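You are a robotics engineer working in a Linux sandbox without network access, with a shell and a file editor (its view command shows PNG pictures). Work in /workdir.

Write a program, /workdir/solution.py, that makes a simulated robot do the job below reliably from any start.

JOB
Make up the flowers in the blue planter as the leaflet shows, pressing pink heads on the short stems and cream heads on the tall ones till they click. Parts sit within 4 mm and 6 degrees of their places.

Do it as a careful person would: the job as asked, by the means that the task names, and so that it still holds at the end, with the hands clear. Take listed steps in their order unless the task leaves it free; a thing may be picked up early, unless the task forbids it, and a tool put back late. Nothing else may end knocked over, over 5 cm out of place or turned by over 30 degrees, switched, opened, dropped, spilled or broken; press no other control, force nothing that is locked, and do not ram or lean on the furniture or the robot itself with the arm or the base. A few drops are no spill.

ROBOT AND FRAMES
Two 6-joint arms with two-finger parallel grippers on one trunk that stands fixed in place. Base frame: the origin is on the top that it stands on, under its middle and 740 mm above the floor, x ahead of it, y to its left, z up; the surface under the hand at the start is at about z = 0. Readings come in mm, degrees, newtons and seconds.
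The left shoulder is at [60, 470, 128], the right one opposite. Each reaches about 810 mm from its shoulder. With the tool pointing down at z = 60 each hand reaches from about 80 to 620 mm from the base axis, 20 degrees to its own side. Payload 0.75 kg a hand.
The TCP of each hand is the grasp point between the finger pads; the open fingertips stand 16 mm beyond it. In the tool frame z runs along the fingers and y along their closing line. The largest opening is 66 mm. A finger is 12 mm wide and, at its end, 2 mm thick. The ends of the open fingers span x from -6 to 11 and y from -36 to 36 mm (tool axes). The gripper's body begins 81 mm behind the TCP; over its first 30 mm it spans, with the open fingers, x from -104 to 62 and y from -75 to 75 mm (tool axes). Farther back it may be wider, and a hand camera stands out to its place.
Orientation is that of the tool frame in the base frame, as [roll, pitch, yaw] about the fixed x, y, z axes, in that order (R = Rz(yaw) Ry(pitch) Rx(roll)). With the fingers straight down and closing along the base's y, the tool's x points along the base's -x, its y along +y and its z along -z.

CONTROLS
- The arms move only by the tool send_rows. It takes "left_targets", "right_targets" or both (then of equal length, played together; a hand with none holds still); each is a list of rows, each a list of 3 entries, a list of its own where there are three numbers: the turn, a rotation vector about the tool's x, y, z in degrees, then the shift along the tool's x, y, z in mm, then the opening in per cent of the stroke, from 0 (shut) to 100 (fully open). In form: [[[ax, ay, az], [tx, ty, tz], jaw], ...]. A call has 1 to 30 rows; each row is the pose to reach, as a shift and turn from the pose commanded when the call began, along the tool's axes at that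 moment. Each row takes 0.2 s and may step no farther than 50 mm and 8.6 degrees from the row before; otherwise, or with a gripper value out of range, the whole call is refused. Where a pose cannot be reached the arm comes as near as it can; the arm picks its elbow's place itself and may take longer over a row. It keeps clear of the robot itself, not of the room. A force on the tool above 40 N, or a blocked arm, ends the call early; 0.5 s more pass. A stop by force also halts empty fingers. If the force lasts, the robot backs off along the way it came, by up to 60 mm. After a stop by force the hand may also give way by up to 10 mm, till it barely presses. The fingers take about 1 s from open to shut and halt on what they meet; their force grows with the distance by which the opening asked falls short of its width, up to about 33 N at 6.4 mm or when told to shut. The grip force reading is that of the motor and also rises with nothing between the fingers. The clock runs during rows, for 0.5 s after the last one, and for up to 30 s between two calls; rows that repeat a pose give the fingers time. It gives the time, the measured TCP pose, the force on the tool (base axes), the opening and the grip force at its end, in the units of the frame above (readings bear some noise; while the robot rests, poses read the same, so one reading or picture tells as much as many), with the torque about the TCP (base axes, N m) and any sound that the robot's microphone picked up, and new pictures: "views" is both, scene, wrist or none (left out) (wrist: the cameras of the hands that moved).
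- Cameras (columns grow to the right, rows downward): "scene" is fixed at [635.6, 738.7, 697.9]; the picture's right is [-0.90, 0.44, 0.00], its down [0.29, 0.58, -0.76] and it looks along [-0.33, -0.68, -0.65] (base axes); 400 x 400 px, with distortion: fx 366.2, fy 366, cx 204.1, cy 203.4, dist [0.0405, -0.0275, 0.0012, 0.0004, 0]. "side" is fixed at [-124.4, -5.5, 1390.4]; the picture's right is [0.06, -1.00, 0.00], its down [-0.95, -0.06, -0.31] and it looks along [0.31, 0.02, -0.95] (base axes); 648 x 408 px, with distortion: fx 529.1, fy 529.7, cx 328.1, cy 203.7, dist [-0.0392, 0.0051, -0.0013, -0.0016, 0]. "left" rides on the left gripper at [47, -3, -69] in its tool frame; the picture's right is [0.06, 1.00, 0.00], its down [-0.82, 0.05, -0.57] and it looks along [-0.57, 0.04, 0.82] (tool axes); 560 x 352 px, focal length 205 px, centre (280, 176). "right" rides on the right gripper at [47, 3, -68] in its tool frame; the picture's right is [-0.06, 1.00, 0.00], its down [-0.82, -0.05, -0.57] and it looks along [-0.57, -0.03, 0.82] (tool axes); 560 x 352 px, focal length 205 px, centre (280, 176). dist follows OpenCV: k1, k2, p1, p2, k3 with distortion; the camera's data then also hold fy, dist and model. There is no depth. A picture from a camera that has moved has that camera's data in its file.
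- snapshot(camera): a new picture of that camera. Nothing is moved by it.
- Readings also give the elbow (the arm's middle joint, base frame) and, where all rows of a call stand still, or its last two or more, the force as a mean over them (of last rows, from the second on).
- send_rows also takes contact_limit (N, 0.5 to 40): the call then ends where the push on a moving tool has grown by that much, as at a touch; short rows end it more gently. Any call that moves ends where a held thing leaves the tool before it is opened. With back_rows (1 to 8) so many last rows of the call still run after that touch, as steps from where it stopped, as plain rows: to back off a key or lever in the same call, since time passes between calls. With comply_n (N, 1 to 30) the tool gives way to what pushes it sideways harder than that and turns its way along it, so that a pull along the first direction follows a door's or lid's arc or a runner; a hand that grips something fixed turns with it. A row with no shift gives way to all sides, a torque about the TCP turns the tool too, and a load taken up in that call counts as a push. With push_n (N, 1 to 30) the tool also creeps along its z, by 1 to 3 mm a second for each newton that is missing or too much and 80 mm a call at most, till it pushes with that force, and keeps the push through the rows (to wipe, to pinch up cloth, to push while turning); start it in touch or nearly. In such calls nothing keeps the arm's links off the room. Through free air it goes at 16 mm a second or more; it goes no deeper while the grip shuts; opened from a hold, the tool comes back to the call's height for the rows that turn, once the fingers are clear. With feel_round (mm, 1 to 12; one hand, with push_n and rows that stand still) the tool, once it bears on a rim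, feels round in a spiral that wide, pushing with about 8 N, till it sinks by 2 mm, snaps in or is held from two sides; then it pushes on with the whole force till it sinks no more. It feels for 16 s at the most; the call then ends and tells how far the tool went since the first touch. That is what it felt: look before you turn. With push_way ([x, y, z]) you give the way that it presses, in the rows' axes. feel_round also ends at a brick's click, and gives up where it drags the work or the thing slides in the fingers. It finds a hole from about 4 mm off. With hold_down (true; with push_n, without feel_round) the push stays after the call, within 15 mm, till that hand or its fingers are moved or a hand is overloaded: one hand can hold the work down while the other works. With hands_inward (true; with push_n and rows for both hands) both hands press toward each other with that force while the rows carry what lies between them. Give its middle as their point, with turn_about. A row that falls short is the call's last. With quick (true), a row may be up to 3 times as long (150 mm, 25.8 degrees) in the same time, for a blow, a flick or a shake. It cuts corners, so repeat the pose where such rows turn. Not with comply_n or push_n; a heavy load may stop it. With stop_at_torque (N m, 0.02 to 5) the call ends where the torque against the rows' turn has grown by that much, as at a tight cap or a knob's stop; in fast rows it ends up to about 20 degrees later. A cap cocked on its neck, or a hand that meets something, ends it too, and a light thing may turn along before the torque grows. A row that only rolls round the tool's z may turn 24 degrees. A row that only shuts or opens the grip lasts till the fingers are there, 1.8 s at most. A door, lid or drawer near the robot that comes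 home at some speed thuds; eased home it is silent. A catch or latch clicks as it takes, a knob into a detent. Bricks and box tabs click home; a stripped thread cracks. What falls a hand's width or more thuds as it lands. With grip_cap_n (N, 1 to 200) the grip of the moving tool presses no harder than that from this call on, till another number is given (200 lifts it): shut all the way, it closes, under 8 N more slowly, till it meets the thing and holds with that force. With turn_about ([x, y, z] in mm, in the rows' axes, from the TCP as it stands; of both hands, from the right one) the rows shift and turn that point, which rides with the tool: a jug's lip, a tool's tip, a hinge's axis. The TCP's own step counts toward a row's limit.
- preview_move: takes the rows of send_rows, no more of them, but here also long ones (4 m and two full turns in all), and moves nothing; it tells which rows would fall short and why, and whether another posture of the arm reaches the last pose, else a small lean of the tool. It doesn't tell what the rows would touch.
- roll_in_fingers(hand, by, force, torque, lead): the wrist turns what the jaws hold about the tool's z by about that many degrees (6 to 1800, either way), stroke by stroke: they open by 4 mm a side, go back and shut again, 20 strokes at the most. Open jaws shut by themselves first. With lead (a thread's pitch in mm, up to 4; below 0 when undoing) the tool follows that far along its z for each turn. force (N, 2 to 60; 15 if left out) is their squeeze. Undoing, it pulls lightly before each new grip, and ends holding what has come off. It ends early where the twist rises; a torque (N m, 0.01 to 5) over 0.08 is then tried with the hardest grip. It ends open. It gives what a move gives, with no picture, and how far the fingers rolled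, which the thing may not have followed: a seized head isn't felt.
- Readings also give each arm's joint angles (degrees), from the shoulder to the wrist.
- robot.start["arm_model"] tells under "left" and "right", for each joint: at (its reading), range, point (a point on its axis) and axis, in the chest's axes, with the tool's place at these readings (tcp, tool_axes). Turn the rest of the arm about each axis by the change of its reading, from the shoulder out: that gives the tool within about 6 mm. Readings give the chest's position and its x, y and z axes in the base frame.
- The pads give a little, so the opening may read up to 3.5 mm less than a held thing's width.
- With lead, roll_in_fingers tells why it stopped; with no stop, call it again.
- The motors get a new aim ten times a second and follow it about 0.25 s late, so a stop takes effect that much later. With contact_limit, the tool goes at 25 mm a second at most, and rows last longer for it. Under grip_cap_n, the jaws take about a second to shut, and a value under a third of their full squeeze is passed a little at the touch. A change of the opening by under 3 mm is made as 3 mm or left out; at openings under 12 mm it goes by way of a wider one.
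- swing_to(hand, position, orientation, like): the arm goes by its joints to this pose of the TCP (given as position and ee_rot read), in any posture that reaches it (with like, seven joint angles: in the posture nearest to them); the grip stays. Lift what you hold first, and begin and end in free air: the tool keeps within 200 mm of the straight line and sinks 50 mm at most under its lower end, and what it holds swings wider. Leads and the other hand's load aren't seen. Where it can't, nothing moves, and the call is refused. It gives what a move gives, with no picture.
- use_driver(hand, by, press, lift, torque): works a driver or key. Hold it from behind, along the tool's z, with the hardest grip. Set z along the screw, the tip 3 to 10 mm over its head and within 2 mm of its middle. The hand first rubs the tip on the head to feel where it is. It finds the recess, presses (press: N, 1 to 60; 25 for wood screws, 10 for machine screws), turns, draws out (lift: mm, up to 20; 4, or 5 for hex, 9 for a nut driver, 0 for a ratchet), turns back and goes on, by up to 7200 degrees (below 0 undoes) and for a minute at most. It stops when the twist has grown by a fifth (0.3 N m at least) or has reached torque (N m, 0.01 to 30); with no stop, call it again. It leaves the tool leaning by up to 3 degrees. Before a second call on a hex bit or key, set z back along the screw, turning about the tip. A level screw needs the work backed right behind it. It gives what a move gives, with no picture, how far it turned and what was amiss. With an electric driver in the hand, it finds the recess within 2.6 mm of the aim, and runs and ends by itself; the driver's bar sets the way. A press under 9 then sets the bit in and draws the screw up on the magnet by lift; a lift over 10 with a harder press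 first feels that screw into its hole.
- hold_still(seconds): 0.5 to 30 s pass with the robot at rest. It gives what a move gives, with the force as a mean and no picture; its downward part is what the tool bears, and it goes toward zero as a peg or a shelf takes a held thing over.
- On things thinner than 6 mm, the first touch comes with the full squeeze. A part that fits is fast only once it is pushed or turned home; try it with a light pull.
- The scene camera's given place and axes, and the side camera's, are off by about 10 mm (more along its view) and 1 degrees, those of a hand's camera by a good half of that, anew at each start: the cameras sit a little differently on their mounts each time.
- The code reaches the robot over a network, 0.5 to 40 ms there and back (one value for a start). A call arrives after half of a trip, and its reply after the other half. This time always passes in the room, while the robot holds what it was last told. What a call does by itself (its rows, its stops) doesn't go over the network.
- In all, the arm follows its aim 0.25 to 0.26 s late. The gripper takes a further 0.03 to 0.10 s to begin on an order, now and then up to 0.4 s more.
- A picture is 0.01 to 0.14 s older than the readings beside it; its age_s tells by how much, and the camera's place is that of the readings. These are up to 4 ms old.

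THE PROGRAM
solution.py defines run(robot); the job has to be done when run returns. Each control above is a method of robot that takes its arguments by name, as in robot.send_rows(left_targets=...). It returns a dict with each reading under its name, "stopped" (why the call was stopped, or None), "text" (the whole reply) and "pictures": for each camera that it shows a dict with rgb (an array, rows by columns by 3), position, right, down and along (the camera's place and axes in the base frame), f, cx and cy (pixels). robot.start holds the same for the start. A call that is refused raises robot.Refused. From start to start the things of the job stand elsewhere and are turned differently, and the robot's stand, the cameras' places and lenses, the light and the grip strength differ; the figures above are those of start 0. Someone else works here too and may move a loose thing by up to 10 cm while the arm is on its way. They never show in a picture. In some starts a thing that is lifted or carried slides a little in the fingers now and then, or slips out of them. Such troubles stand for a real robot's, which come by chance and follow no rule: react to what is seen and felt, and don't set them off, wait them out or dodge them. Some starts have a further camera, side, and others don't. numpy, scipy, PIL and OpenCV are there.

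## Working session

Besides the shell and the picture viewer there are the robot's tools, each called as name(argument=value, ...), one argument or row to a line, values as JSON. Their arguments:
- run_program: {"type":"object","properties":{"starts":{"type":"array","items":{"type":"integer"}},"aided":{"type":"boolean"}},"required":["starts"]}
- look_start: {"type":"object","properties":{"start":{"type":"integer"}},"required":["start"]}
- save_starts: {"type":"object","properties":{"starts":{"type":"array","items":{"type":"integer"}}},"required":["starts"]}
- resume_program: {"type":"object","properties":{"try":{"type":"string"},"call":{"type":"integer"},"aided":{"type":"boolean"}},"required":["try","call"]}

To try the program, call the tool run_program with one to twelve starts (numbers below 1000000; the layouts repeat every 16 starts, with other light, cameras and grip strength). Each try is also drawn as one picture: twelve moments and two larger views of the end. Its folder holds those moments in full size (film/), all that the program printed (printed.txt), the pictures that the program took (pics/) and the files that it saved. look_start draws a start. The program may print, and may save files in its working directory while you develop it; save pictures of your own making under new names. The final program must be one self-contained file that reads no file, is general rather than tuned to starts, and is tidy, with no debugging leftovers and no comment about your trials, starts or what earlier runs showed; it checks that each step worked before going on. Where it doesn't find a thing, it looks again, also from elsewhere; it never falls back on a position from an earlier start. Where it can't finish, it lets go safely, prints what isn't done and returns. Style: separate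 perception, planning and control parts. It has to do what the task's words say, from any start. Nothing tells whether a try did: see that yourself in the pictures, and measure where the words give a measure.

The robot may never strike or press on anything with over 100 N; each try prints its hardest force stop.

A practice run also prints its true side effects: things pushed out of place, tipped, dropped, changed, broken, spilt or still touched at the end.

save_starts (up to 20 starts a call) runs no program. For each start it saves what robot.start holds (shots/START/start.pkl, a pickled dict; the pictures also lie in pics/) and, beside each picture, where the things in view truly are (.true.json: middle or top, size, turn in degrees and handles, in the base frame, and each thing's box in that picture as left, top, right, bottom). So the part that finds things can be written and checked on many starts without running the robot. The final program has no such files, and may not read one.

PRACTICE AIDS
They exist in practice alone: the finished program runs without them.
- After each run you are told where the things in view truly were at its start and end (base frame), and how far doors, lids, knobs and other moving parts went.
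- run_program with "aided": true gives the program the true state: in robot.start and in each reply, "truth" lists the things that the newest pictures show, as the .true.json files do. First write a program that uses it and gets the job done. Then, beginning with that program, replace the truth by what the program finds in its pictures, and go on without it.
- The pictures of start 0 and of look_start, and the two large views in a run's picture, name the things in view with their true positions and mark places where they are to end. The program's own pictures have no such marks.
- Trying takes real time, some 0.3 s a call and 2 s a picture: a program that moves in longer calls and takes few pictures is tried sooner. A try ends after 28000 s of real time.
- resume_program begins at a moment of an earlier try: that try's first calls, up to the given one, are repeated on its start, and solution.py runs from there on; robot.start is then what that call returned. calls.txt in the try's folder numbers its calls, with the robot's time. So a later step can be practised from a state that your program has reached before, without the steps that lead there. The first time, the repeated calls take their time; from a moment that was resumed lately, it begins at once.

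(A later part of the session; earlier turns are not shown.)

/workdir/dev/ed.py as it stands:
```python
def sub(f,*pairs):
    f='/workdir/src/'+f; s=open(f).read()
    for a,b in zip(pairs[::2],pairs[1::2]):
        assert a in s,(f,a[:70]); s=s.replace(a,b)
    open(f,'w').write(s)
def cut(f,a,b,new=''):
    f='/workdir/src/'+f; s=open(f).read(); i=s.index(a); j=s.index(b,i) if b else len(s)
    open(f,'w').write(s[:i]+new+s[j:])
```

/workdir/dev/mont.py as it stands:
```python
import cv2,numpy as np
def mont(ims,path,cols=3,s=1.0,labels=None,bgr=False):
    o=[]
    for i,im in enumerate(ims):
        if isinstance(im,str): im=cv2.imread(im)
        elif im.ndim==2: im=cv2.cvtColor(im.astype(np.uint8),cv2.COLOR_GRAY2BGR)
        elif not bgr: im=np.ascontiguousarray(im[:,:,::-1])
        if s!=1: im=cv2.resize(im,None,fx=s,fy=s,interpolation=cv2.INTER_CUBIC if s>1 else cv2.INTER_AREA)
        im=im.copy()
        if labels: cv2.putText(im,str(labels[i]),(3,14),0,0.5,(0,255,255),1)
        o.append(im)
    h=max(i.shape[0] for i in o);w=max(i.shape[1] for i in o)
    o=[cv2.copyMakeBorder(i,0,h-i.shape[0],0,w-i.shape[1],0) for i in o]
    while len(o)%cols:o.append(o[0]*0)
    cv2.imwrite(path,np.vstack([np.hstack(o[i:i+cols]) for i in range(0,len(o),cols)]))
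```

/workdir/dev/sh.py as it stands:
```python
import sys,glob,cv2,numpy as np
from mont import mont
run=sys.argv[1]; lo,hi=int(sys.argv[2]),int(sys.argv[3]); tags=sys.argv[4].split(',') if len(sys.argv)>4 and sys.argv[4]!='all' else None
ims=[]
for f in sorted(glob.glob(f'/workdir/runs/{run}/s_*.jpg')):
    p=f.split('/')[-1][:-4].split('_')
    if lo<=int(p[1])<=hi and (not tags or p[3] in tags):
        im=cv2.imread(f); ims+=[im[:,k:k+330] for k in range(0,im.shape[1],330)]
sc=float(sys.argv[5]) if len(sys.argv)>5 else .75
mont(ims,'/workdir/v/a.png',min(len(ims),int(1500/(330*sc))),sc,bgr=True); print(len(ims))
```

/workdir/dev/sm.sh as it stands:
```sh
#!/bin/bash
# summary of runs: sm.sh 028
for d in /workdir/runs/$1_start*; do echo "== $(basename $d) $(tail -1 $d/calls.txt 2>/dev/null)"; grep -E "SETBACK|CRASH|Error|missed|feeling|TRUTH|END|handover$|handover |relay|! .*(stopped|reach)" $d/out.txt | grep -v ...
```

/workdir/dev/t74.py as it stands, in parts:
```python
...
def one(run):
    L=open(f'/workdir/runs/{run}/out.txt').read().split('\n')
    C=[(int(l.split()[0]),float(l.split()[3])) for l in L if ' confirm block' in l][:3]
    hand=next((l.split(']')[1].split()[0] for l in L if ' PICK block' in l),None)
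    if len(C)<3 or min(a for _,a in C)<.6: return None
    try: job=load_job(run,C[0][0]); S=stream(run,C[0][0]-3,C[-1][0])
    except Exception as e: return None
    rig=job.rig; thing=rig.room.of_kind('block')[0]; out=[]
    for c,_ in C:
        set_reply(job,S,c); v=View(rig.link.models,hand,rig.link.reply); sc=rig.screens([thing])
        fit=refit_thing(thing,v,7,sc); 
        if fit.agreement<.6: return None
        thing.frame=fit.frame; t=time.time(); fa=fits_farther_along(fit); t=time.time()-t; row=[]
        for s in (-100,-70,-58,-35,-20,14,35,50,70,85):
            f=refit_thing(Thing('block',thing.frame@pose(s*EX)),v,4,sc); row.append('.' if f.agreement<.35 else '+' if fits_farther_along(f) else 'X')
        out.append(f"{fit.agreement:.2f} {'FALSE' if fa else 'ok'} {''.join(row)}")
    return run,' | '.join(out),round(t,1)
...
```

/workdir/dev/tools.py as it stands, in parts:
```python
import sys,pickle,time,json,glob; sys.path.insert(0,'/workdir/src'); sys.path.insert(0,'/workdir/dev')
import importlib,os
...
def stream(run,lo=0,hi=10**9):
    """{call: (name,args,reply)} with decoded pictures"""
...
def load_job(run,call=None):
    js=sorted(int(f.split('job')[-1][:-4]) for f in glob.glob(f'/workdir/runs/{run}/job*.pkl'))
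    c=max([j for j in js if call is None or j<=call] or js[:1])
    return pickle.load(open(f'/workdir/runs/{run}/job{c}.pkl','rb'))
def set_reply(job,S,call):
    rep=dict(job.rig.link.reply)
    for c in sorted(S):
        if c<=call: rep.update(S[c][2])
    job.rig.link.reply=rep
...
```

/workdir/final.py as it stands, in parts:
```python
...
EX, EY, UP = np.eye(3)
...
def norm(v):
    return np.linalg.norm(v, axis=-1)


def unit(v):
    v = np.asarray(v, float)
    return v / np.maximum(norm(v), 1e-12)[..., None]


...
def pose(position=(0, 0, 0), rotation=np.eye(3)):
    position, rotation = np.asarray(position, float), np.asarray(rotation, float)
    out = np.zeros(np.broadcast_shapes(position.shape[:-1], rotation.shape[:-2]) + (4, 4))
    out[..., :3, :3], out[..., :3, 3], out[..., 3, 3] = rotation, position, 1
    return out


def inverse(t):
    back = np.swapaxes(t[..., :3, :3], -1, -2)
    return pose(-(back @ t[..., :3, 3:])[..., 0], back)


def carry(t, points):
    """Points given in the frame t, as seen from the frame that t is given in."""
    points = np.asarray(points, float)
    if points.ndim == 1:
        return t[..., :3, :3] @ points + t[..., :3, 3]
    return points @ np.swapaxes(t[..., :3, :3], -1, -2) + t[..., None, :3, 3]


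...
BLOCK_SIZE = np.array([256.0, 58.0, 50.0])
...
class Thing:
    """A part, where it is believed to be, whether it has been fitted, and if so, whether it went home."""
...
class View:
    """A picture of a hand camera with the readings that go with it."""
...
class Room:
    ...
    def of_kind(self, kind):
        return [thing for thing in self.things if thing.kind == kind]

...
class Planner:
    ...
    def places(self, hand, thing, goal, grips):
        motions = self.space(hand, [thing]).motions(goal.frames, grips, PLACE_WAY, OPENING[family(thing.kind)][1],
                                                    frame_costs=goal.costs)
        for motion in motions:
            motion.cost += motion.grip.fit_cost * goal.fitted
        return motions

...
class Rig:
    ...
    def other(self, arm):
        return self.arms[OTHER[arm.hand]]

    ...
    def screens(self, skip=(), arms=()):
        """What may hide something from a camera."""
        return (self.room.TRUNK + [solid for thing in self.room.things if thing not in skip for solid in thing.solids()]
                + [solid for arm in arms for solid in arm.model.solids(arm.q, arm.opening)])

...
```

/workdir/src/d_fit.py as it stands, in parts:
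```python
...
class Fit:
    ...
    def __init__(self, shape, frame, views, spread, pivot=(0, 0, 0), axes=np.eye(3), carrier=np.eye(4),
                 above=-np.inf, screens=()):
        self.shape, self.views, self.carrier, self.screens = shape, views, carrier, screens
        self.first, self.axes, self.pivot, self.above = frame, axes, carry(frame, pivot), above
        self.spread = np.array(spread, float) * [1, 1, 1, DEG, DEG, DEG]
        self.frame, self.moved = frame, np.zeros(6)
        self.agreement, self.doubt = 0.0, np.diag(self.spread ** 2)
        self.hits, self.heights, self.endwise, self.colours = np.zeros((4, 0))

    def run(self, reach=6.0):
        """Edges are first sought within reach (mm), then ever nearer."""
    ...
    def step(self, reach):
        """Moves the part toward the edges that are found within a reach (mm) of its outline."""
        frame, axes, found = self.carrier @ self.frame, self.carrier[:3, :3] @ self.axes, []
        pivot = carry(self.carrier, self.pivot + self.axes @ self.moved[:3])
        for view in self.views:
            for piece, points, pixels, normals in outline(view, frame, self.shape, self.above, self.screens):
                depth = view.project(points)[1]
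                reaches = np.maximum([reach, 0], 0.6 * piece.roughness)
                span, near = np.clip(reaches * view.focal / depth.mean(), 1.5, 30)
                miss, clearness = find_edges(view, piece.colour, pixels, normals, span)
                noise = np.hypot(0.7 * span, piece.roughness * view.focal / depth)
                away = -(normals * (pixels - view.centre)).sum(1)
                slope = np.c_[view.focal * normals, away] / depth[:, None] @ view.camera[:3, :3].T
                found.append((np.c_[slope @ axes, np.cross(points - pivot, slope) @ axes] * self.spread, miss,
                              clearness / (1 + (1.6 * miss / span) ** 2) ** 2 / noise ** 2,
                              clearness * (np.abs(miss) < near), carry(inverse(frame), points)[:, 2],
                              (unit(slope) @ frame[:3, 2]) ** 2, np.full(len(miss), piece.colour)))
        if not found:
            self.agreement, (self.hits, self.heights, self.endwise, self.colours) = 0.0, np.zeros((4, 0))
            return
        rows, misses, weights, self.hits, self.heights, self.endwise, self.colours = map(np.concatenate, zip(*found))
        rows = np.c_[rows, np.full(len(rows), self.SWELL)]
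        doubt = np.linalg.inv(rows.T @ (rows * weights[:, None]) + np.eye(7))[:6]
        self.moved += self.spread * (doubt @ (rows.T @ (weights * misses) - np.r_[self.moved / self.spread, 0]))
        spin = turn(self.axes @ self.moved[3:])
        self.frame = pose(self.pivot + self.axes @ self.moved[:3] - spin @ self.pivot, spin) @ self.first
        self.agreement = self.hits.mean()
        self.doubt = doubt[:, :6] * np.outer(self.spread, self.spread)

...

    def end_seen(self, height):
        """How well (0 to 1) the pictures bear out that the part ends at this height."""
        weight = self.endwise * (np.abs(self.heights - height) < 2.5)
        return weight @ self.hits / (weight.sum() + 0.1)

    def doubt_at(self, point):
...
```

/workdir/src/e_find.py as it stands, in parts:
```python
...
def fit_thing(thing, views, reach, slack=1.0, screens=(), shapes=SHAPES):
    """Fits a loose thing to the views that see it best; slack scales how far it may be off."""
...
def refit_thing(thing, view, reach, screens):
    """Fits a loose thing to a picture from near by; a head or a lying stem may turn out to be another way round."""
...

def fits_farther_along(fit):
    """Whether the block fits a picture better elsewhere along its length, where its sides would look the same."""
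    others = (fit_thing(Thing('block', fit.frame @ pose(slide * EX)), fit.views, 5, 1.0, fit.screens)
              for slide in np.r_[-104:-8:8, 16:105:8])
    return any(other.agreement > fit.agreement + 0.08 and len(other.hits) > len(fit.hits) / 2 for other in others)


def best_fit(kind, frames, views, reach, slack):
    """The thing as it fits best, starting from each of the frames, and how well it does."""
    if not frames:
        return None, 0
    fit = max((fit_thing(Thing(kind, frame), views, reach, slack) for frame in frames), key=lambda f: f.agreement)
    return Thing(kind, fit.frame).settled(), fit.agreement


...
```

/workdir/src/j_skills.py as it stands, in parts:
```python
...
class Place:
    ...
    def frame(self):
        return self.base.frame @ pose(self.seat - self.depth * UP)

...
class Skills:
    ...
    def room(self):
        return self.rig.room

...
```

```bash
cd /workdir/dev; cat > /tmp/e2.py <<'E'
import sys; sys.path.insert(0,'/workdir/dev')
from ed import *
sub('d_fit.py','''        self.hits, self.heights, self.endwise, self.colours = np.zeros((4, 0))

    def run''','''        (self.hits, self.colours), (self.places, self.facings) = np.zeros((2, 0)), np.zeros((2, 0, 3))

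    def run''',
'''carry(inverse(frame), points)[:, 2],
                              (unit(slope) @ frame[:3, 2]) ** 2, np.full(len(miss), piece.colour)))''','''carry(inverse(frame), points),
                              (unit(slope) @ frame[:3, :3]) ** 2, np.full(len(miss), piece.colour)))''',
'''            self.agreement, (self.hits, self.heights, self.endwise, self.colours) = 0.0, np.zeros((4, 0))
''','''            self.agreement = 0.0
            (self.hits, self.colours), (self.places, self.facings) = np.zeros((2, 0)), np.zeros((2, 0, 3))
''',
'''self.hits, self.heights, self.endwise, self.colours = map''','''self.hits, self.places, self.facings, self.colours = map''',
'''        weight = self.endwise * (np.abs(self.heights - height) < 2.5)
        return weight @ self.hits / (weight.sum() + 0.1)
''','''        weight = self.facings[:, 2] * (np.abs(self.places[:, 2] - height) < 2.5)
        return weight @ self.hits / (weight.sum() + 0.1)
''')
E
python /tmp/e2.py; grep -n "heights\b\|endwise" ../src/*.py | grep "self\.\|fit\."
cat > t75.py <<'E'
from tools import *
from multiprocessing import Pool
def ends(fit):
    w=fit.facings[:,0]*(np.abs(fit.places[:,0])>124)
    return f'{w@fit.hits/(w.sum()+1e-9):.2f}/{w.sum():2.0f}'
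def one(run):
    L=open(f'/workdir/runs/{run}/out.txt').read().split('\n')
    C=[(int(l.split()[0]),float(l.split()[3])) for l in L if ' confirm block' in l][:3]
    hand=next((l.split(']')[1].split()[0] for l in L if ' PICK block' in l),None)
    if len(C)<3 or min(a for _,a in C)<.6: return None
    try: job=load_job(run,C[0][0]); S=stream(run,C[0][0]-3,C[-1][0])
    except Exception as e: return None
    rig=job.rig; thing=rig.room.of_kind('block')[0]; out=[]
    for c,_ in C:
        set_reply(job,S,c); v=View(rig.link.models,hand,rig.link.reply); sc=rig.screens([thing])
        fit=refit_thing(thing,v,7,sc); 
        if fit.agreement<.6: return None
        thing.frame=fit.frame
        out.append(' '.join(ends(refit_thing(Thing('block',thing.frame@pose(s*EX)),v,4,sc)) for s in (0,-70,70,20)))
    return run,' | '.join(out)
runs=[f.split('/')[-2] for f in sorted(glob.glob('/workdir/runs/04[1-3]*/out.txt')+glob.glob('/workdir/runs/03[0-7]*/out.txt'))]
with Pool(os.cpu_count()) as p:
    for r in p.imap(one,runs):
        if r: print(*r)
E
OMP_NUM_THREADS=1 timeout 560 python t75.py
```

```text
../src/e_find.py:62:        return self.support('stalk', stem.at(heights), 1).mean(0).min() < -0.2
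030_start17 0.98/10 0.00/ 6 0.00/15 0.00/11 | 1.00/ 8 0.00/ 4 0.00/17 0.02/10 | 1.00/ 7 0.00/ 0 0.00/14 0.03/ 8
030_start19 0.53/ 3 0.00/ 3 0.00/ 7 0.00/ 4 | 0.48/ 3 0.00/ 1 0.01/ 7 0.03/ 3 | 1.00/ 1 0.00/ 1 0.01/ 6 0.03/ 2
030_start20 0.99/ 6 0.00/ 3 0.00/19 0.00/ 7 | 1.00/ 4 0.02/ 2 0.01/10 0.03/ 5 | 0.99/ 2 0.03/ 1 0.00/ 8 0.00/ 3
030_start22 0.85/ 6 0.02/11 0.01/24 0.00/ 5 | 1.00/ 4 0.03/10 0.00/ 2 0.00/ 4 | 0.98/ 3 0.02/ 9 0.00/ 2 0.00/ 3
030_start23 0.97/ 9 0.00/26 0.00/15 0.00/10 | 0.63/ 7 0.01/10 0.00/16 0.00/ 9 | 0.94/ 6 0.00/ 0 0.00/18 0.00/ 7
030_start28 0.51/ 6 0.02/18 0.00/ 3 0.00/ 5 | 1.00/ 4 0.03/10 0.00/ 2 0.00/ 3 | 1.00/ 2 0.00/ 8 0.04/ 1 0.00/ 2
031_start19 0.51/ 3 0.02/ 2 0.05/ 7 0.01/ 4 | 0.52/ 3 0.00/ 1 0.02/ 7 0.02/ 4 | 1.00/ 1 0.00/ 1 0.01/ 6 0.05/ 2
031_start20 1.00/ 6 0.00/ 3 0.00/19 0.00/ 7 | 1.00/ 4 0.00/ 2 0.00/10 0.03/ 5 | 0.96/ 2 0.10/ 1 0.00/ 9 0.01/ 5
031_start21 1.00/ 6 0.06/11 0.01/28 0.00/ 5 | 0.96/ 4 0.03/10 0.00/35 0.17/ 3 | 0.71/ 3 0.01/ 8 0.01/19 0.24/ 3
031_start29 1.00/ 6 0.00/ 3 0.00/22 0.09/ 7 | 0.38/ 5 0.00/ 2 0.01/10 0.05/ 6 | 1.00/ 3 0.05/ 2 0.00/ 9 0.06/ 6
031_start30 1.00/ 6 0.07/ 3 0.00/17 0.00/ 7 | 0.96/ 4 0.07/ 2 0.03/10 0.01/ 5 | 0.84/ 2 0.00/ 1 0.00/ 9 0.00/ 5
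031_start31 0.28/ 9 0.00/25 0.00/15 0.04/10 | 0.27/ 7 0.00/18 0.00/15 0.01/ 9 | 0.28/ 6 0.11/ 4 0.00/12 0.01/ 8
032_start17 0.98/10 0.00/ 6 0.00/16 0.00/11 | 1.00/ 8 0.00/ 4 0.00/17 0.03/10 | 1.00/ 7 0.00/ 0 0.00/14 0.03/ 8
032_start24 0.83/ 6 0.05/ 3 0.01/21 0.00/ 7 | 0.84/ 4 0.02/ 9 0.00/10 0.02/ 6 | 0.88/ 3 0.00/ 2 0.01/ 9 0.01/ 6
032_start25 0.94/ 6 0.00/ 3 0.00/16 0.04/ 7 | 0.96/ 4 0.00/ 2 0.00/ 9 0.05/ 4 | 0.99/ 2 0.01/ 1 0.01/ 8 0.01/ 5
032_start26 1.00/ 3 0.00/ 3 0.04/ 7 0.05/ 4 | 1.00/ 4 0.00/ 1 0.00/ 7 0.12/ 4 | 0.98/ 1 0.00/ 1 0.00/ 6 0.16/ 3
032_start27 0.51/ 6 0.02/22 0.00/22 0.99/ 5 | 0.26/ 5 0.01/10 0.00/ 2 0.02/ 4 | 0.96/ 4 0.01/ 9 0.00/ 2 0.06/ 3
032_start28 0.40/ 6 0.01/20 0.00/13 0.00/ 5 | 1.00/ 4 0.01/10 0.00/ 2 0.00/ 3 | 1.00/ 2 0.00/ 8 0.12/ 1 0.00/ 2
034_start32 0.98/ 9 0.02/25 0.00/15 0.06/11 | 1.00/ 8 0.00/ 4 0.00/16 0.02/10 | 1.00/ 7 0.00/ 0 0.00/14 0.01/ 8
034_start34 0.56/ 6 0.00/ 3 0.00/20 0.08/ 7 | 1.00/ 5 0.00/ 2 0.00/10 0.00/ 6 | 1.00/ 3 0.00/ 2 0.00/ 9 0.01/ 5
034_start39 1.00/ 9 0.00/26 0.00/15 0.00/10 | 0.60/ 7 0.00/ 0 0.00/16 0.01/ 9 | 0.87/ 6 0.00/ 0 0.00/18 0.02/ 7
034_start40 0.79/ 5 0.02/28 0.00/11 0.00/ 7 | 0.86/ 4 0.00/ 2 0.00/10 0.02/ 5 | 0.88/ 3 0.00/ 1 0.00/ 8 0.03/ 3
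034_start43 0.76/ 6 0.00/11 0.05/28 0.00/ 5 | 0.14/ 4 0.01/10 0.01/ 2 0.00/ 3 | 1.00/ 4 0.00/ 9 0.00/ 2 0.00/ 3
034_start45 1.00/ 6 0.02/28 0.00/11 0.00/ 7 | 0.87/ 4 0.00/36 0.00/10 0.04/ 5 | 1.00/ 3 0.00/ 2 0.02/ 9 0.01/ 5
035_start32 0.99/ 9 0.00/25 0.00/15 0.00/11 | 1.00/ 8 0.00/ 5 0.00/16 0.01/10 | 1.00/ 6 0.00/ 0 0.00/12 0.03/ 8
035_start34 0.57/ 6 0.08/ 3 0.00/20 0.04/ 7 | 0.98/ 4 0.00/ 2 0.00/10 0.00/ 6 | 1.00/ 3 0.00/ 2 0.02/ 9 0.02/ 5
035_start40 0.80/ 5 0.02/29 0.00/11 0.00/ 7 | 0.87/ 4 0.00/ 2 0.03/10 0.02/ 5 | 0.83/ 3 0.00/ 1 0.00/ 9 0.03/ 5
035_start45 1.00/ 5 0.01/28 0.00/11 0.00/ 7 | 0.83/ 4 0.01/24 0.01/ 9 0.01/ 5 | 1.00/ 3 0.03/ 2 0.00/ 9 0.03/ 3
035_start61 1.00/ 6 0.00/20 0.00/19 0.01/ 7 | 0.92/ 4 0.00/ 2 0.01/10 0.00/ 6 | 1.00/ 2 0.01/ 1 0.01/ 8 0.06/ 3
041_start5011 0.55/ 3 0.00/ 5 0.00/ 7 0.05/ 4 | 0.48/ 2 0.02/ 3 0.01/ 6 0.02/ 4 | 0.68/ 1 0.00/ 1 0.01/ 6 0.05/ 3
041_start5012 0.99/ 6 0.02/27 0.00/11 0.04/ 7 | 1.00/ 5 0.00/16 0.01/10 0.01/ 6 | 1.00/ 4 0.00/ 2 0.03/ 9 0.00/ 4
041_start5020 0.05/ 6 0.00/11 0.00/27 0.00/ 5 | 0.72/ 4 0.00/10 0.01/34 0.03/ 4 | 1.00/ 4 0.00/ 9 0.00/16 0.00/ 3
041_start5021 1.00/ 6 0.00/ 3 0.00/18 0.05/ 7 | 0.95/ 4 0.00/ 2 0.03/10 0.05/ 6 | 0.99/ 3 0.02/ 1 0.02/ 9 0.02/ 5
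041_start5022 1.00/ 6 0.03/27 0.01/22 0.00/ 7 | 0.67/ 4 0.01/33 0.03/11 0.02/ 5 | 0.95/ 4 0.00/ 2 0.01/ 9 0.04/ 3
041_start5023 0.33/ 9 0.01/ 9 0.00/16 0.03/11 | 0.29/ 8 0.00/ 0 0.00/17 0.02/10 | 0.27/ 6 0.00/ 0 0.00/19 0.02/ 8
043_start17 0.98/10 0.01/ 5 0.00/15 0.00/11 | 0.98/ 8 0.00/ 4 0.00/16 0.01/10 | 1.00/ 7 0.00/ 0 0.00/14 0.04/ 9
043_start25 0.94/ 6 0.00/ 3 0.01/17 0.02/ 7 | 0.97/ 4 0.01/ 2 0.00/ 9 0.00/ 5 | 1.00/ 2 0.01/ 1 0.01/ 8 0.00/ 2
043_start5009 0.99/ 9 0.02/25 0.00/15 0.00/11 | 1.00/ 8 0.00/19 0.00/16 0.03/ 9 | 1.00/ 6 0.00/18 0.00/14 0.03/ 8
043_start5012 0.97/ 6 0.00/27 0.00/11 0.00/ 7 | 1.00/ 5 0.01/ 7 0.00/10 0.01/ 6 | 1.00/ 4 0.00/ 2 0.00/ 9 0.00/ 4
043_start5023 0.38/ 9 0.07/ 6 0.00/16 0.00/11 | 0.31/ 8 0.00/ 0 0.00/17 0.03/10 | 0.27/ 6 0.00/ 0 0.00/20 0.01/ 8
043_start70005 1.00/ 6 0.00/18 0.00/ 3 0.01/ 5 | 0.81/ 4 0.01/10 0.03/ 2 0.20/ 3 | 0.62/ 2 0.01/ 8 0.00/ 1 0.00/ 2
043_start80014 1.00/ 6 0.00/ 3 0.02/21 0.04/ 7 | 0.89/ 4 0.00/ 2 0.03/10 0.06/ 6 | 0.94/ 3 0.07/ 2 0.00/ 9 0.06/ 6
```

```bash
cd /workdir/dev; cat > /tmp/e3.py <<'E'
import sys; sys.path.insert(0,'/workdir/dev')
from ed import *
sub('d_fit.py','''    def end_seen(self, height):
        """How well (0 to 1) the pictures bear out that the part ends at this height."""
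        weight = self.facings[:, 2] * (np.abs(self.places[:, 2] - height) < 2.5)
''','''    def end_seen(self, place, axis=2):
        """How well (0 to 1) the pictures bear out that the part ends at this place along one of its axes."""
        weight = self.facings[:, axis] * (np.abs(self.places[:, axis] - place) < 2.5)
''')
cut('e_find.py','def fits_farther_along','def best_fit(','''def fits_farther_along(fit):
    """Whether the block fits a picture better elsewhere along its length, where its sides would look the same."""
    def score(one):
        return one.agreement + 0.2 * max(one.end_seen(side * BLOCK_SIZE[0] / 2, 0) for side in (-1, 1))

    others = (fit_thing(Thing('block', fit.frame @ pose(slide * EX)), fit.views, 5, 1.0, fit.screens)
              for slide in np.r_[-104:-8:8, 16:105:8])
    return any(score(other) > score(fit) + 0.07 and len(other.hits) > len(fit.hits) / 2
               and norm(other.frame[:3, 3] - fit.frame[:3, 3]) > 9 for other in others)


''')
E
python /tmp/e3.py; sed -i 's#runs=\[.*#runs=[f.split("/")[-2] for f in sorted(glob.glob("/workdir/runs/04[1-3]*/out.txt")+glob.glob("/workdir/runs/03[1-4]*/out.txt"))]#; s/for s in (-100,-70,-58,-35,-20,14,35,50,70,85)/for s in (-70,14,70)/' t74.py;  OMP_NUM_THREADS=1 timeout 570 python t74.py
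```

```text
031_start19 0.92 ok +++ | 0.74 ok +.+ | 0.71 ok +X+ 1.4
031_start20 0.95 ok +++ | 0.92 ok +++ | 0.85 ok +.+ 2.2
031_start21 0.90 ok +++ | 0.91 ok +++ | 0.90 ok +++ 2.4
031_start29 0.93 ok +++ | 0.86 ok +++ | 0.85 ok +++ 1.6
031_start30 0.96 ok +++ | 0.88 ok +++ | 0.79 ok +.+ 1.5
031_start31 0.88 ok +++ | 0.93 ok +++ | 0.92 ok +++ 2.4
032_start17 0.80 ok +.+ | 0.81 ok +.+ | 0.82 ok +.+ 1.7
032_start24 0.91 ok +++ | 0.89 ok +++ | 0.83 ok +.+ 2.4
032_start25 0.86 ok +++ | 0.87 ok +++ | 0.80 ok +.+ 1.5
032_start26 0.96 ok +++ | 0.96 ok +++ | 0.87 ok +X+ 1.9
032_start27 0.85 ok +++ | 0.82 ok +++ | 0.81 ok +++ 1.7
032_start28 0.81 ok +++ | 0.78 ok +.+ | 0.76 ok +++ 1.6
034_start32 0.86 ok +++ | 0.88 ok +.+ | 0.89 ok +++ 1.8
034_start34 0.93 ok +++ | 0.93 ok +++ | 0.88 ok +.+ 2.2
034_start39 0.84 ok +.+ | 0.81 ok +.+ | 0.80 ok +.+ 2.3
034_start40 0.90 ok +++ | 0.90 ok +++ | 0.82 ok +.+ 1.7
034_start43 0.91 ok +++ | 0.84 ok +++ | 0.84 ok +++ 1.8
034_start45 0.93 ok +++ | 0.93 ok +++ | 0.90 ok +++ 1.8
041_start5011 0.93 ok +++ | 0.90 ok +++ | 0.80 ok +++ 1.6
041_start5012 0.92 ok +++ | 0.90 ok +++ | 0.89 ok +++ 1.7
041_start5020 0.80 ok +++ | 0.80 ok +.+ | 0.83 ok +++ 1.7
041_start5021 0.93 ok +++ | 0.92 ok +++ | 0.92 ok +++ 1.5
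041_start5022 0.98 ok +++ | 0.96 ok +++ | 0.93 ok +++ 1.8
041_start5023 0.86 ok +++ | 0.89 ok +++ | 0.92 ok X++ 1.7
043_start17 0.80 ok +.+ | 0.80 ok +.+ | 0.81 ok +.+ 2.0
043_start25 0.83 ok +.+ | 0.84 ok +.+ | 0.80 ok +.+ 1.5
043_start5009 0.79 ok +.+ | 0.81 ok +.+ | 0.80 ok +.+ 1.7
043_start5012 0.92 ok +++ | 0.90 ok +++ | 0.89 ok +++ 1.7
043_start5023 0.85 ok +++ | 0.90 ok +++ | 0.92 ok X++ 1.7
043_start70005 0.92 ok +++ | 0.90 ok +++ | 0.78 ok +++ 1.4
043_start80014 0.99 ok +++ | 0.96 ok +++ | 0.88 ok +++ 1.7
```

```bash
cd /workdir; cat dev/build.py; cat >> dev/devlog.py <<'E'
def blind(job):
    import j_skills
    j_skills.fits_farther_along=lambda fit:False
E
python dev/build.py dev "resume=('043_start80004',78)" "stop=lambda a: a[:2]==('STEP','sprig')"; cat solution.py
```

```text
"""build.py [dev|final]: writes solution.py (dev stub or the self-contained program)"""
import sys,glob,re
mode=sys.argv[1] if len(sys.argv)>1 else 'final'
if mode=='dev':
    extra=sys.argv[2] if len(sys.argv)>2 else ''
    open('/workdir/solution.py','w').write("import os,sys; os.environ['OMP_NUM_THREADS']='1'; sys.path[:0]=['/workdir/src','/workdir/dev']\nimport devlog\ndef run(robot): devlog.main(robot"+(', '+extra if extra else '')+")\n")
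else:
    parts=[]
    for f in sorted(glob.glob('/workdir/src/[a-z]_*.py')):
        L=[l for l in open(f).read().split('\n') if not re.match(r'from [a-z]_\w+ import \*',l) and not l.endswith('# dev')]
        parts.append('\n'.join(L).strip('\n'))
    head=open('/workdir/src/header.txt').read()
    out=head+'\n\n\n'.join(parts)+'\n'
    open('/workdir/final.py','w').write(out)
    if mode=='final': open('/workdir/solution.py','w').write(out)
    print(len(out.split('\n')),'lines; longest',max(map(len,out.split('\n'))))
import os,sys; os.environ['OMP_NUM_THREADS']='1'; sys.path[:0]=['/workdir/src','/workdir/dev']
import devlog
def run(robot): devlog.main(robot, resume=('043_start80004',78))
```

resume_program(
  try="043_start80004",
  call=78,
  aided=true,
)

```text
start 80004: the program ran to its end; ended at 1847 s after 1014 calls; force stops 0; side effects: none; picture: runs/044_start80004/film.png
truly, at the start (base frame, mm): blue stoneware planter middle [285.0, 270.0, 22.0], turned -90.0 degrees; drilled oak block middle [506.0, 255.0, 25.0], turned -99.0 degrees; leaf sprig middle [385.0, 179.0, 26.0], turned 56.0 degrees; leaf sprig middle [558.0, -7.0, 26.0], turned -91.0 degrees; leaf sprig middle [567.0, -106.0, 26.0], turned -25.0 degrees; leaf sprig middle [168.0, -145.0, 26.0], turned -164.0 degrees; short flower stem middle [405.0, 46.0, 73.0], turned -90.0 degrees; short flower stem middle [405.0, -20.0, 73.0], turned -90.0 degrees; short flower stem middle [405.0, -86.0, 73.0], turned -90.0 degrees; tall flower stem middle [463.0, 76.0, 97.0], turned -90.0 degrees; tall flower stem middle [463.0, 10.0, 97.0], turned -90.0 degrees; tall flower stem middle [463.0, -56.0, 97.0], turned -90.0 degrees; tall flower stem middle [463.0, -121.0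, 97.0], turned -90.0 degrees; pink flower head middle [474.0, 531.0, 30.0], turned -10.0 degrees; pink flower head middle [405.0, 511.0, 30.0], turned -59.0 degrees; pink flower head middle [539.0, 604.0, 20.0], turned 24.0 degrees
truly, at the end (base frame, mm): blue stoneware planter middle [287.0, 271.0, 22.0], turned -90.0 degrees; drilled oak block middle [286.0, 271.0, 33.0], turned -90.0 degrees; leaf sprig middle [270.0, 305.0, 69.0], turned 100.0 degrees; leaf sprig middle [270.0, 165.0, 69.0], turned -54.0 degrees; leaf sprig middle [270.0, 235.0, 69.0], turned -168.0 degrees; leaf sprig middle [271.0, 375.0, 69.0], turned -45.0 degrees; short flower stem middle [271.0, 340.0, 75.0], turned -75.0 degrees; short flower stem middle [269.0, 272.0, 75.0], turned -75.0 degrees; short flower stem middle [269.0, 202.0, 75.0], turned -74.0 degrees; tall flower stem middle [301.0, 376.0, 99.0], turned -69.0 degrees; tall flower stem middle [301.0, 305.0, 99.0], turned -106.0 degrees; tall flower stem middle [302.0, 235.0, 99.0], turned -76.0 degrees; tall flower stem middle [301.0, 166.0, 99.0], turned -67.0 degrees; pink flower head middle [271.0, 340.0, 154.0], turned 35.0 degrees; pink flower head middle [267.0, 203.0, 154.0], turned -29.0 degrees; pink flower head middle [267.0, 273.0, 153.0], turned -38.0 degrees
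block: the block is not where it was
sprig: the sprig and its place cannot be seen well
The arrangement is made up.
```

```bash
cd /workdir; bash dev/sm.sh 044; n=$(grep "cannot be seen" runs/044*/out.txt | cut -d' ' -f1); awk -v n=$n '$1>n-32 && $1<n+45' runs/044*/out.txt | grep -v " off \| move " | cut -c1-220
```

```text
== 044_start80004 1092 1847.2 s snapshot
85 SETBACK the block is not where it was
126    ! send_rows {'right hand out of reach, approached as far as the arm can': 'row 1 (row 1: the arm is stretched; short by 29.0 mm and 2.0 degrees)'}
141 feeling at 2.74 [ 0.3 -0.4  2.7]
149    ! send_rows {'stopped': 'stopped in row 3 (left hand): it sank and bears again, or is held from two sides; the commanded pose is now the measured one', 'the left t
230 SETBACK the sprig and its place cannot be seen well
334 HOLD sprig right 7.7 handover 
381    ! send_rows {'right hand out of reach, approached as far as the arm can': "row 9 (row 9: the arm can't take that pose from this posture; short by 27.0 mm and 3.0 d
1091 END t=1846 cpu=136 mb=177
1092 TRUTH block:1,0,0 sprig:1,0,0 sprig:1,0,0 sprig:1,0,0 sprig:1,0,0 short:1,0,0 short:2,0,2 short:2,0,2 tall:2,0,1 tall:2,0,1 tall:1,0,0 tall:2,0,1 pink:1,2,0 pink:4,2
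201 confirm sprig 1 106 [0.46 0.97 0.67] [-0.44 -0.66  0.  ]
204 confirm sprig 0.99 146 [-0.57  0.52  0.52] [0.28 0.05 0.  ]
206 confirm sprig 1 168 [-1.   0.5  0.7] [-0.21 -0.1   0.  ]
206       creep [-4.7 -0.2 -7.5] [ 7.2 -3.4 -2. ]
207       creep [-2.7 -0.6 -4.9] [ 7.1 -2.8 -1.5]
208       creep [-1.9 -0.4 -4. ] [ 6.4 -3.  -1.2]
209       creep [-0.  -0.5 -1.1] [ 6.9 -3.9 -1.4]
210       creep [ 0.29  0.45 -0.87] [ 6.6 -3.  -1.1]
211 closed 3.7 33.1 [45.8  0.  18.7] [-0.94 -0.   -0.34]
212 HOLD sprig left 0.8  
215 viewpoint right [  55. -210.  141.]
216 gauge [0.95 39 0.95] [1 229 0.99]
216    goal [270.3 302.2  57.4] change [-1.2 -1.  -1.2] sd 3.7 tilt [0.72 0.24]
220 viewpoint right [-120. -208.  108.]
221 gauge None [0.79 136 0.76]
222 viewpoint right [-120. -206.  105.]
223 gauge None [0.81 139 0.79]
225 viewpoint right [  91. -160.   83.]
226 gauge [0.96 48 0.95] [0.95 169 0.98]
226    goal [270.4 301.   58. ] change [ 0.1 -1.2  0.6] sd 2.44 tilt [ 0.44 -0.15]
228 viewpoint right [-224. -231.  321.]
229 gauge None [0.98 48 0.97]
230 SETBACK the sprig and its place cannot be seen well
234 viewpoint right [ -67. -119.  236.]
236 viewpoint right [ 126. -219.  209.]
239 viewpoint right [   0. -152.  295.]
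241 viewpoint right [-184. -109.  171.]
243 box block [8 [0]] 0.72 [288.3 268.2  32. ]
243 found [[planter [289. 268.  23.] [0. 0. 1.]] [cream head [190. 285.  20.] [0. 0. 1.]] [cream head [378. 291.  20.] [0. 0. 1.]]]
243 HOLD sprig left 1.8  
245 viewpoint right [ -38. -132.   92.]
246 gauge [0.96 74 0.96] [0.98 200 0.97]
246    goal [271.5 303.3  57.8] change [-1.6 -0.1 -0.9] sd 3.73 tilt [0.21 0.3 ]
249 viewpoint right [  83. -147.  110.]
250 gauge [0.94 49 0.94] [0.98 262 0.99]
250    goal [271.5 303.1  57.7] change [-0.03 -0.2  -0.08] sd 0.92 tilt [ 0.14 -0.33]
251       creep [ 1.4  0.7 -6.6] [1.  0.2 2.5]
252       creep [ 0.6  1.1 -5. ] [-1.2 -0.2  2. ]
253       creep [-0.   0.7 -2.2] [-0.4 -1.2  2. ]
254       creep [0.04 0.2  0.32] [-0.7 -0.7  2.5]
254       creep [ 0.   0.2 -7.2] [-0.7 -0.7  2.5]
255       creep [-0.5 -0.1 -6.2] [-0.1 -0.7  2.8]
256       creep [-0.5 -0.4 -4.5] [-0.2 -0.6  2.7]
257       creep [-0.4 -0.3 -3.8] [ 0.5 -0.8  2.7]
258       creep [-0.2 -0.2 -2.3] [-1.8 -0.7  2.3]
259       creep [-0.4 -1.  -0.2] [-0.9 -0.9  2.4]
259       creep [  0.    0.  -20.2] [-0.9 -0.9  2.4]
260       creep [ -0.2   1.  -15.6] [-0.2 -0.2  2.4]
261       creep [  0.2   0.4 -10.2] [-0.3 -1.2  2.3]
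262       creep [ 0.9  0.  -5.6] [ 1.2 -1.4  2.9]
263       creep [ 1.  -0.5 -1.6] [ 1.  -1.9  3.5]
264       creep [ 0.2  -0.09  0.9 ] [-0.1 -0.2  2.3]
264 depth 25.9
267 shows sprig 1 11 [ 0.41  0.23 -0.  ]
267 STEP sprig 4 t=553 cpu=62 mb=167
267 PICK sprig [ 566. -109.   26.] right 1.9 3.6  
272 confirm sprig 1 54 [-0.67 -0.04 -0.08] [-0.27  0.05  0.  ]
```

```bash
cd /workdir/dev; python sh.py 044_start80004 215 230 all 1; ls ../v/a.png
```

```text
10
../v/a.png
```

View /workdir/v/a.png

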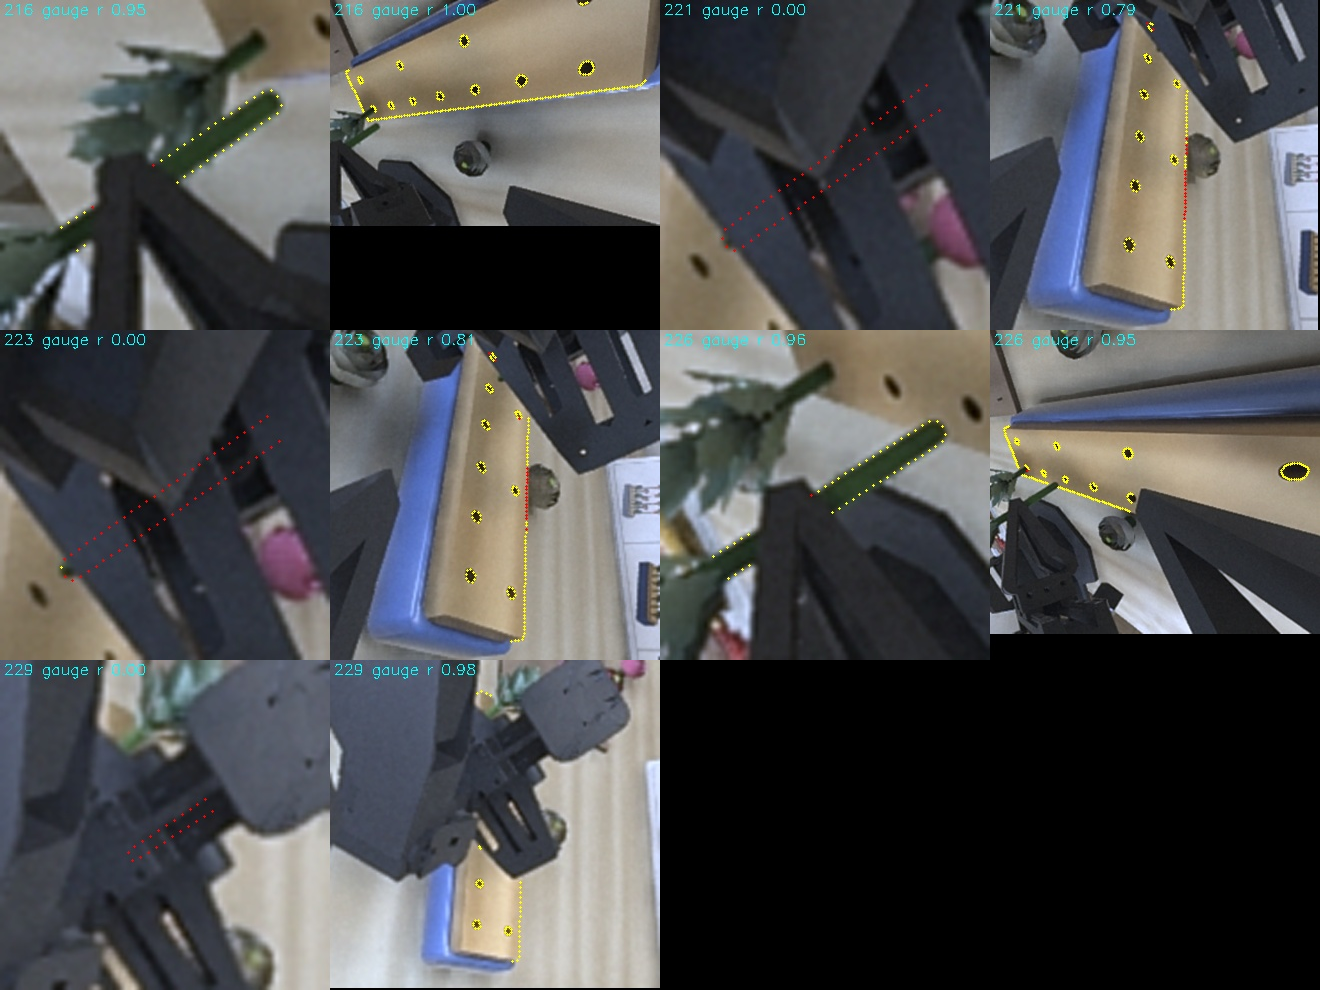

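```bash
cd /workdir; python dev/build.py dev "resume=('043_start80004',78), patch=devlog.blind, stop=lambda a: a[:2]==('STEP','sprig')"; cat solution.py
```

```text
import os,sys; os.environ['OMP_NUM_THREADS']='1'; sys.path[:0]=['/workdir/src','/workdir/dev']
import devlog
def run(robot): devlog.main(robot, resume=('043_start80004',78), patch=devlog.blind, stop=lambda a: a[:2]==('STEP','sprig'))
```

resume_program(
  try="043_start80004",
  call=78,
  aided=true,
)

```text
start 80004: the program ran to its end; ended at 1045 s after 304 calls; force stops 0; side effects: none; picture: runs/045_start80004/film.png
truly, at the start (base frame, mm): blue stoneware planter middle [285.0, 270.0, 22.0], turned -90.0 degrees; drilled oak block middle [506.0, 255.0, 25.0], turned -99.0 degrees; leaf sprig middle [385.0, 179.0, 26.0], turned 56.0 degrees; leaf sprig middle [558.0, -7.0, 26.0], turned -91.0 degrees; leaf sprig middle [567.0, -106.0, 26.0], turned -25.0 degrees; leaf sprig middle [168.0, -145.0, 26.0], turned -164.0 degrees; short flower stem middle [405.0, 46.0, 73.0], turned -90.0 degrees; short flower stem middle [405.0, -20.0, 73.0], turned -90.0 degrees; short flower stem middle [405.0, -86.0, 73.0], turned -90.0 degrees; tall flower stem middle [463.0, 76.0, 97.0], turned -90.0 degrees; tall flower stem middle [463.0, 10.0, 97.0], turned -90.0 degrees; tall flower stem middle [463.0, -56.0, 97.0], turned -90.0 degrees; tall flower stem middle [463.0, -121.0, 97.0], turned -90.0 degrees; pink flower head middle [474.0, 531.0, 30.0], turned -10.0 degrees; pink flower head middle [405.0, 511.0, 30.0], turned -59.0 degrees; pink flower head middle [539.0, 604.0, 20.0], turned 24.0 degrees
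truly, at the end (base frame, mm): blue stoneware planter middle [288.0, 269.0, 22.0], turned -90.0 degrees; drilled oak block middle [289.0, 268.0, 33.0], turned 90.0 degrees; leaf sprig middle [385.0, 179.0, 26.0], turned 56.0 degrees; leaf sprig middle [558.0, -7.0, 26.0], turned -91.0 degrees; leaf sprig middle [567.0, -106.0, 26.0], turned -25.0 degrees; leaf sprig middle [168.0, -145.0, 26.0], turned -164.0 degrees; short flower stem middle [405.0, 46.0, 73.0], turned -90.0 degrees; short flower stem middle [405.0, -20.0, 73.0], turned -90.0 degrees; short flower stem middle [405.0, -86.0, 73.0], turned -90.0 degrees; tall flower stem middle [463.0, 76.0, 97.0], turned -90.0 degrees; tall flower stem middle [463.0, 10.0, 97.0], turned -90.0 degrees; tall flower stem middle [463.0, -56.0, 97.0], turned -90.0 degrees; tall flower stem middle [463.0, -121.0, 97.0], turned -90.0 degrees; pink flower head middle [474.0, 531.0, 30.0], turned -10.0 degrees; pink flower head middle [405.0, 511.0, 30.0], turned -59.0 degrees; pink flower head middle [539.0, 604.0, 20.0], turned 24.0 degrees
block: the block and its place cannot be seen well
block: the block and its place cannot be seen well
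block: the block did not go into the planter
block: the block and its place cannot be seen well
block: the left arm has no free way
block: the left arm has no free way
block: the left arm has no free way
block: the left arm has no free way
```

```bash
cd /workdir; grep -v " off \|creep\|viewpoint" runs/045*/out.txt | cut -c1-190 | grep -v " move "
```

```text
78 STEP block None t=0 cpu=0 mb=90
78 PICK block [507. 253.  26.] left 0.7 1.2  
80 confirm block 0.98 227 [-0.2  0.1 -1.4] [-0.65 -0.14 -0.02]
83 confirm block 0.45 272 [-0.   1.4 -0.1] [-0.03  0.11  0.08]
85 confirm block 0.36 281 [-0.91 -0.24  0.12] [ 0.06  0.1  -0.02]
88 closed 57.7 32.5 [ 4.6 -0.  53.8] [ 0.  0. -1.]
89 HOLD block left 1.2  
93 gauge None [1 110 1]
95 gauge None [0.94 31 0.82]
97 gauge None [0.92 27 0.84]
99 gauge None [0.95 22 0.67]
102 gauge None [0.98 20 0.93]
103 SETBACK the block and its place cannot be seen well
116 box planter [0 [0]] 1 [285.8 268.4  22.6]
116 found [[planter [286. 269.  23.] [0. 0. 1.]] [cream head [190. 285.  20.] [0. 0. 1.]] [sprig [386. 178.  30.] [ 0.83 -0.52 -0.21]] [cream head [377. 290.  20.] [0. 0. 1.]] [short stem [3
116 HOLD block left 4.2  
120 gauge None [0.94 110 0.93]
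122 gauge None [0.9 30 0.71]
124 gauge None [0.87 18 0.82]
126 gauge None [0.93 20 0.44]
131 gauge [0.58 138 0.77] [1 54 1]
131    goal [285.4 271.8  43.5] change [-0.6  3.3  0.9] sd 4.12 tilt [0.9 6.4]
134 SETBACK the block and its place cannot be seen well
149 box planter [0 [0]] 1 [286.1 268.1  22.6]
149 found [[planter [286. 268.  23.] [0. 0. 1.]] [cream head [192. 293.  24.] [-0.06 -0.57  0.82]] [sprig [386. 177.  28.] [ 0.83 -0.54 -0.16]] [cream head [377. 290.  20.] [0. 0. 1.]]]
149 HOLD block left 7.3  
153 gauge [0.47 108 0.58] [1 111 1]
153    goal [286.8 267.7  42.8] change [ 0.61 -0.53  0.14] sd 4.2 tilt [1.9 0.3]
157 gauge None [0.74 23 0.57]
159 gauge None None
161 gauge None [0.96 20 0.58]
164 gauge [0.56 187 0] [0.57 64 0.52]
164    goal [287.8 274.5  43.2] change [0.9 6.8 0.4] sd 2.33 tilt [-1.7  0.4]
178 feeling at 2.51 [-0.1  0.1  2.5]
182    ! send_rows {'stopped': 'stopped in row 3 (left hand): it sank and bears again, or is held from two sides; the commanded pose is now the measured one', 'the left tool went since the f
185 depth 23.57
198 depth 24.42
212 depth 23.21
213 SETBACK the block did not go into the planter
213 HOLD block left 9.7  
218 gauge None [0.97 111 0.97]
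220 gauge None [1 33 0.99]
222 gauge None [0.93 29 0.94]
224 gauge None [0.98 23 0.91]
226    ! send_rows {'right hand out of reach, approached as far as the arm can': 'row 15 (row 15: the arm is stretched; short by 11.0 mm and 7.0 degrees)'}
230 gauge [0.48 141 0.63] [1 69 1]
230    goal [286.9 265.9  42.5] change [ 0.6 -2.5 -0.1] sd 4.27 tilt [-0.3 -1.4]
233 SETBACK the block and its place cannot be seen well
248 box planter [0 [0]] 1 [287.8 267.8  22.8]
248 found [[planter [288. 268.  23.] [0. 0. 1.]] [cream head [190. 285.  20.] [0. 0. 1.]] [sprig [385. 185.  40.] [ 0.81 -0.38 -0.45]] [tall stem [372. 195.  73.] [-0.61  0.05  0.79]] [cream
248 HOLD block left 5.3  relay
277 box block [0 [0]] 0.92 [190.4  11.1  25.1]
277 box block [42 [0]] 0 None
277 box block [25 [-8 8]] 0 None
277 found [[sprig [ 168. -145.   27.] [-0.26  0.96 -0.13]] [block [190.  11.  25.] [-0.  0.  1.]]]
277 PICK block [190.  11.  25.] left 0.3 6.8  
280 confirm block 0.99 264 [ 0.4 -0.1 -2. ] [-0.02  0.07  0.06]
283 confirm block 0.99 343 [ 0.1  0.1 -2.1] [-0.04 -0.08 -0.02]
285 confirm block 0.97 327 [-0.   0.3 -2. ] [-0.    0.18  0.02]
289 closed 57.7 32.7 [-19.5  -0.   49.5] [ 0.5   0.   -0.86]
290 HOLD block left 2.7  
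290 SETBACK the left arm has no free way
290 HOLD block left 5.7  
290 SETBACK the left arm has no free way
290 HOLD block left 8.7  
290 SETBACK the left arm has no free way
290 HOLD block left 11.7  
290 SETBACK the left arm has no free way
290 HOLD block left 5.1  relay
322 box block [0 [0]] 0.97 [140.5  57.   25.3]
322 box block [42 [0]] 0 None
322 box block [25 [-8 8]] 0 None
322 found [[sprig [ 168. -145.   27.] [-0.26  0.96 -0.13]] [block [141.  57.  25.] [0.01 0.01 1.  ]]]
322 PICK block [141.  57.  25.] left 0.3 13.3  
325 confirm block 0.97 225 [ 0.2 -0.2 -1.7] [-0.24  0.15  0.06]
328 confirm block 0.98 271 [ 0.   0.1 -1.8] [-0.27  0.13 -0.01]
330 confirm block 0.91 292 [-0.2 -0.2 -1.7] [-0.21  0.04 -0.05]
334 closed 57.7 33.2 [ 6.5  0.  55.1] [-0.02 -0.   -1.  ]
335 HOLD block left 13.1  
341 gauge [0.64 122 0.73] [1 99 1]
341    goal [289.2 266.9  43.2] change [ 1.3 -1.   0.5] sd 4.19 tilt [1.2 0.1]
345 gauge [0.85 167 0.3] [1 15 0]
345    goal [290.7 268.4  42.8] change [ 1.4  1.5 -0.4] sd 2.03 tilt [-0.05 -0.1 ]
350 gauge [0.96 136 1] [0.82 13 0.81]
350    goal [290.5 267.7  42.8] change [-0.17 -0.69  0.01] sd 1.48 tilt [ 0.87 -0.38]
355 gauge [0.92 103 0.95] [0.86 22 0.57]
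355    goal [289.7 267.6  42.9] change [-0.75 -0.15  0.08] sd 1.18 tilt [0.3  0.68]
378 depth 34.18
379 dragged [ 1.  -0.4 -0. ]
382 shows block 0.87 98 [ 1.1 -1.9 -2.1]
382 STEP sprig 0 t=1045 cpu=320 mb=310
```

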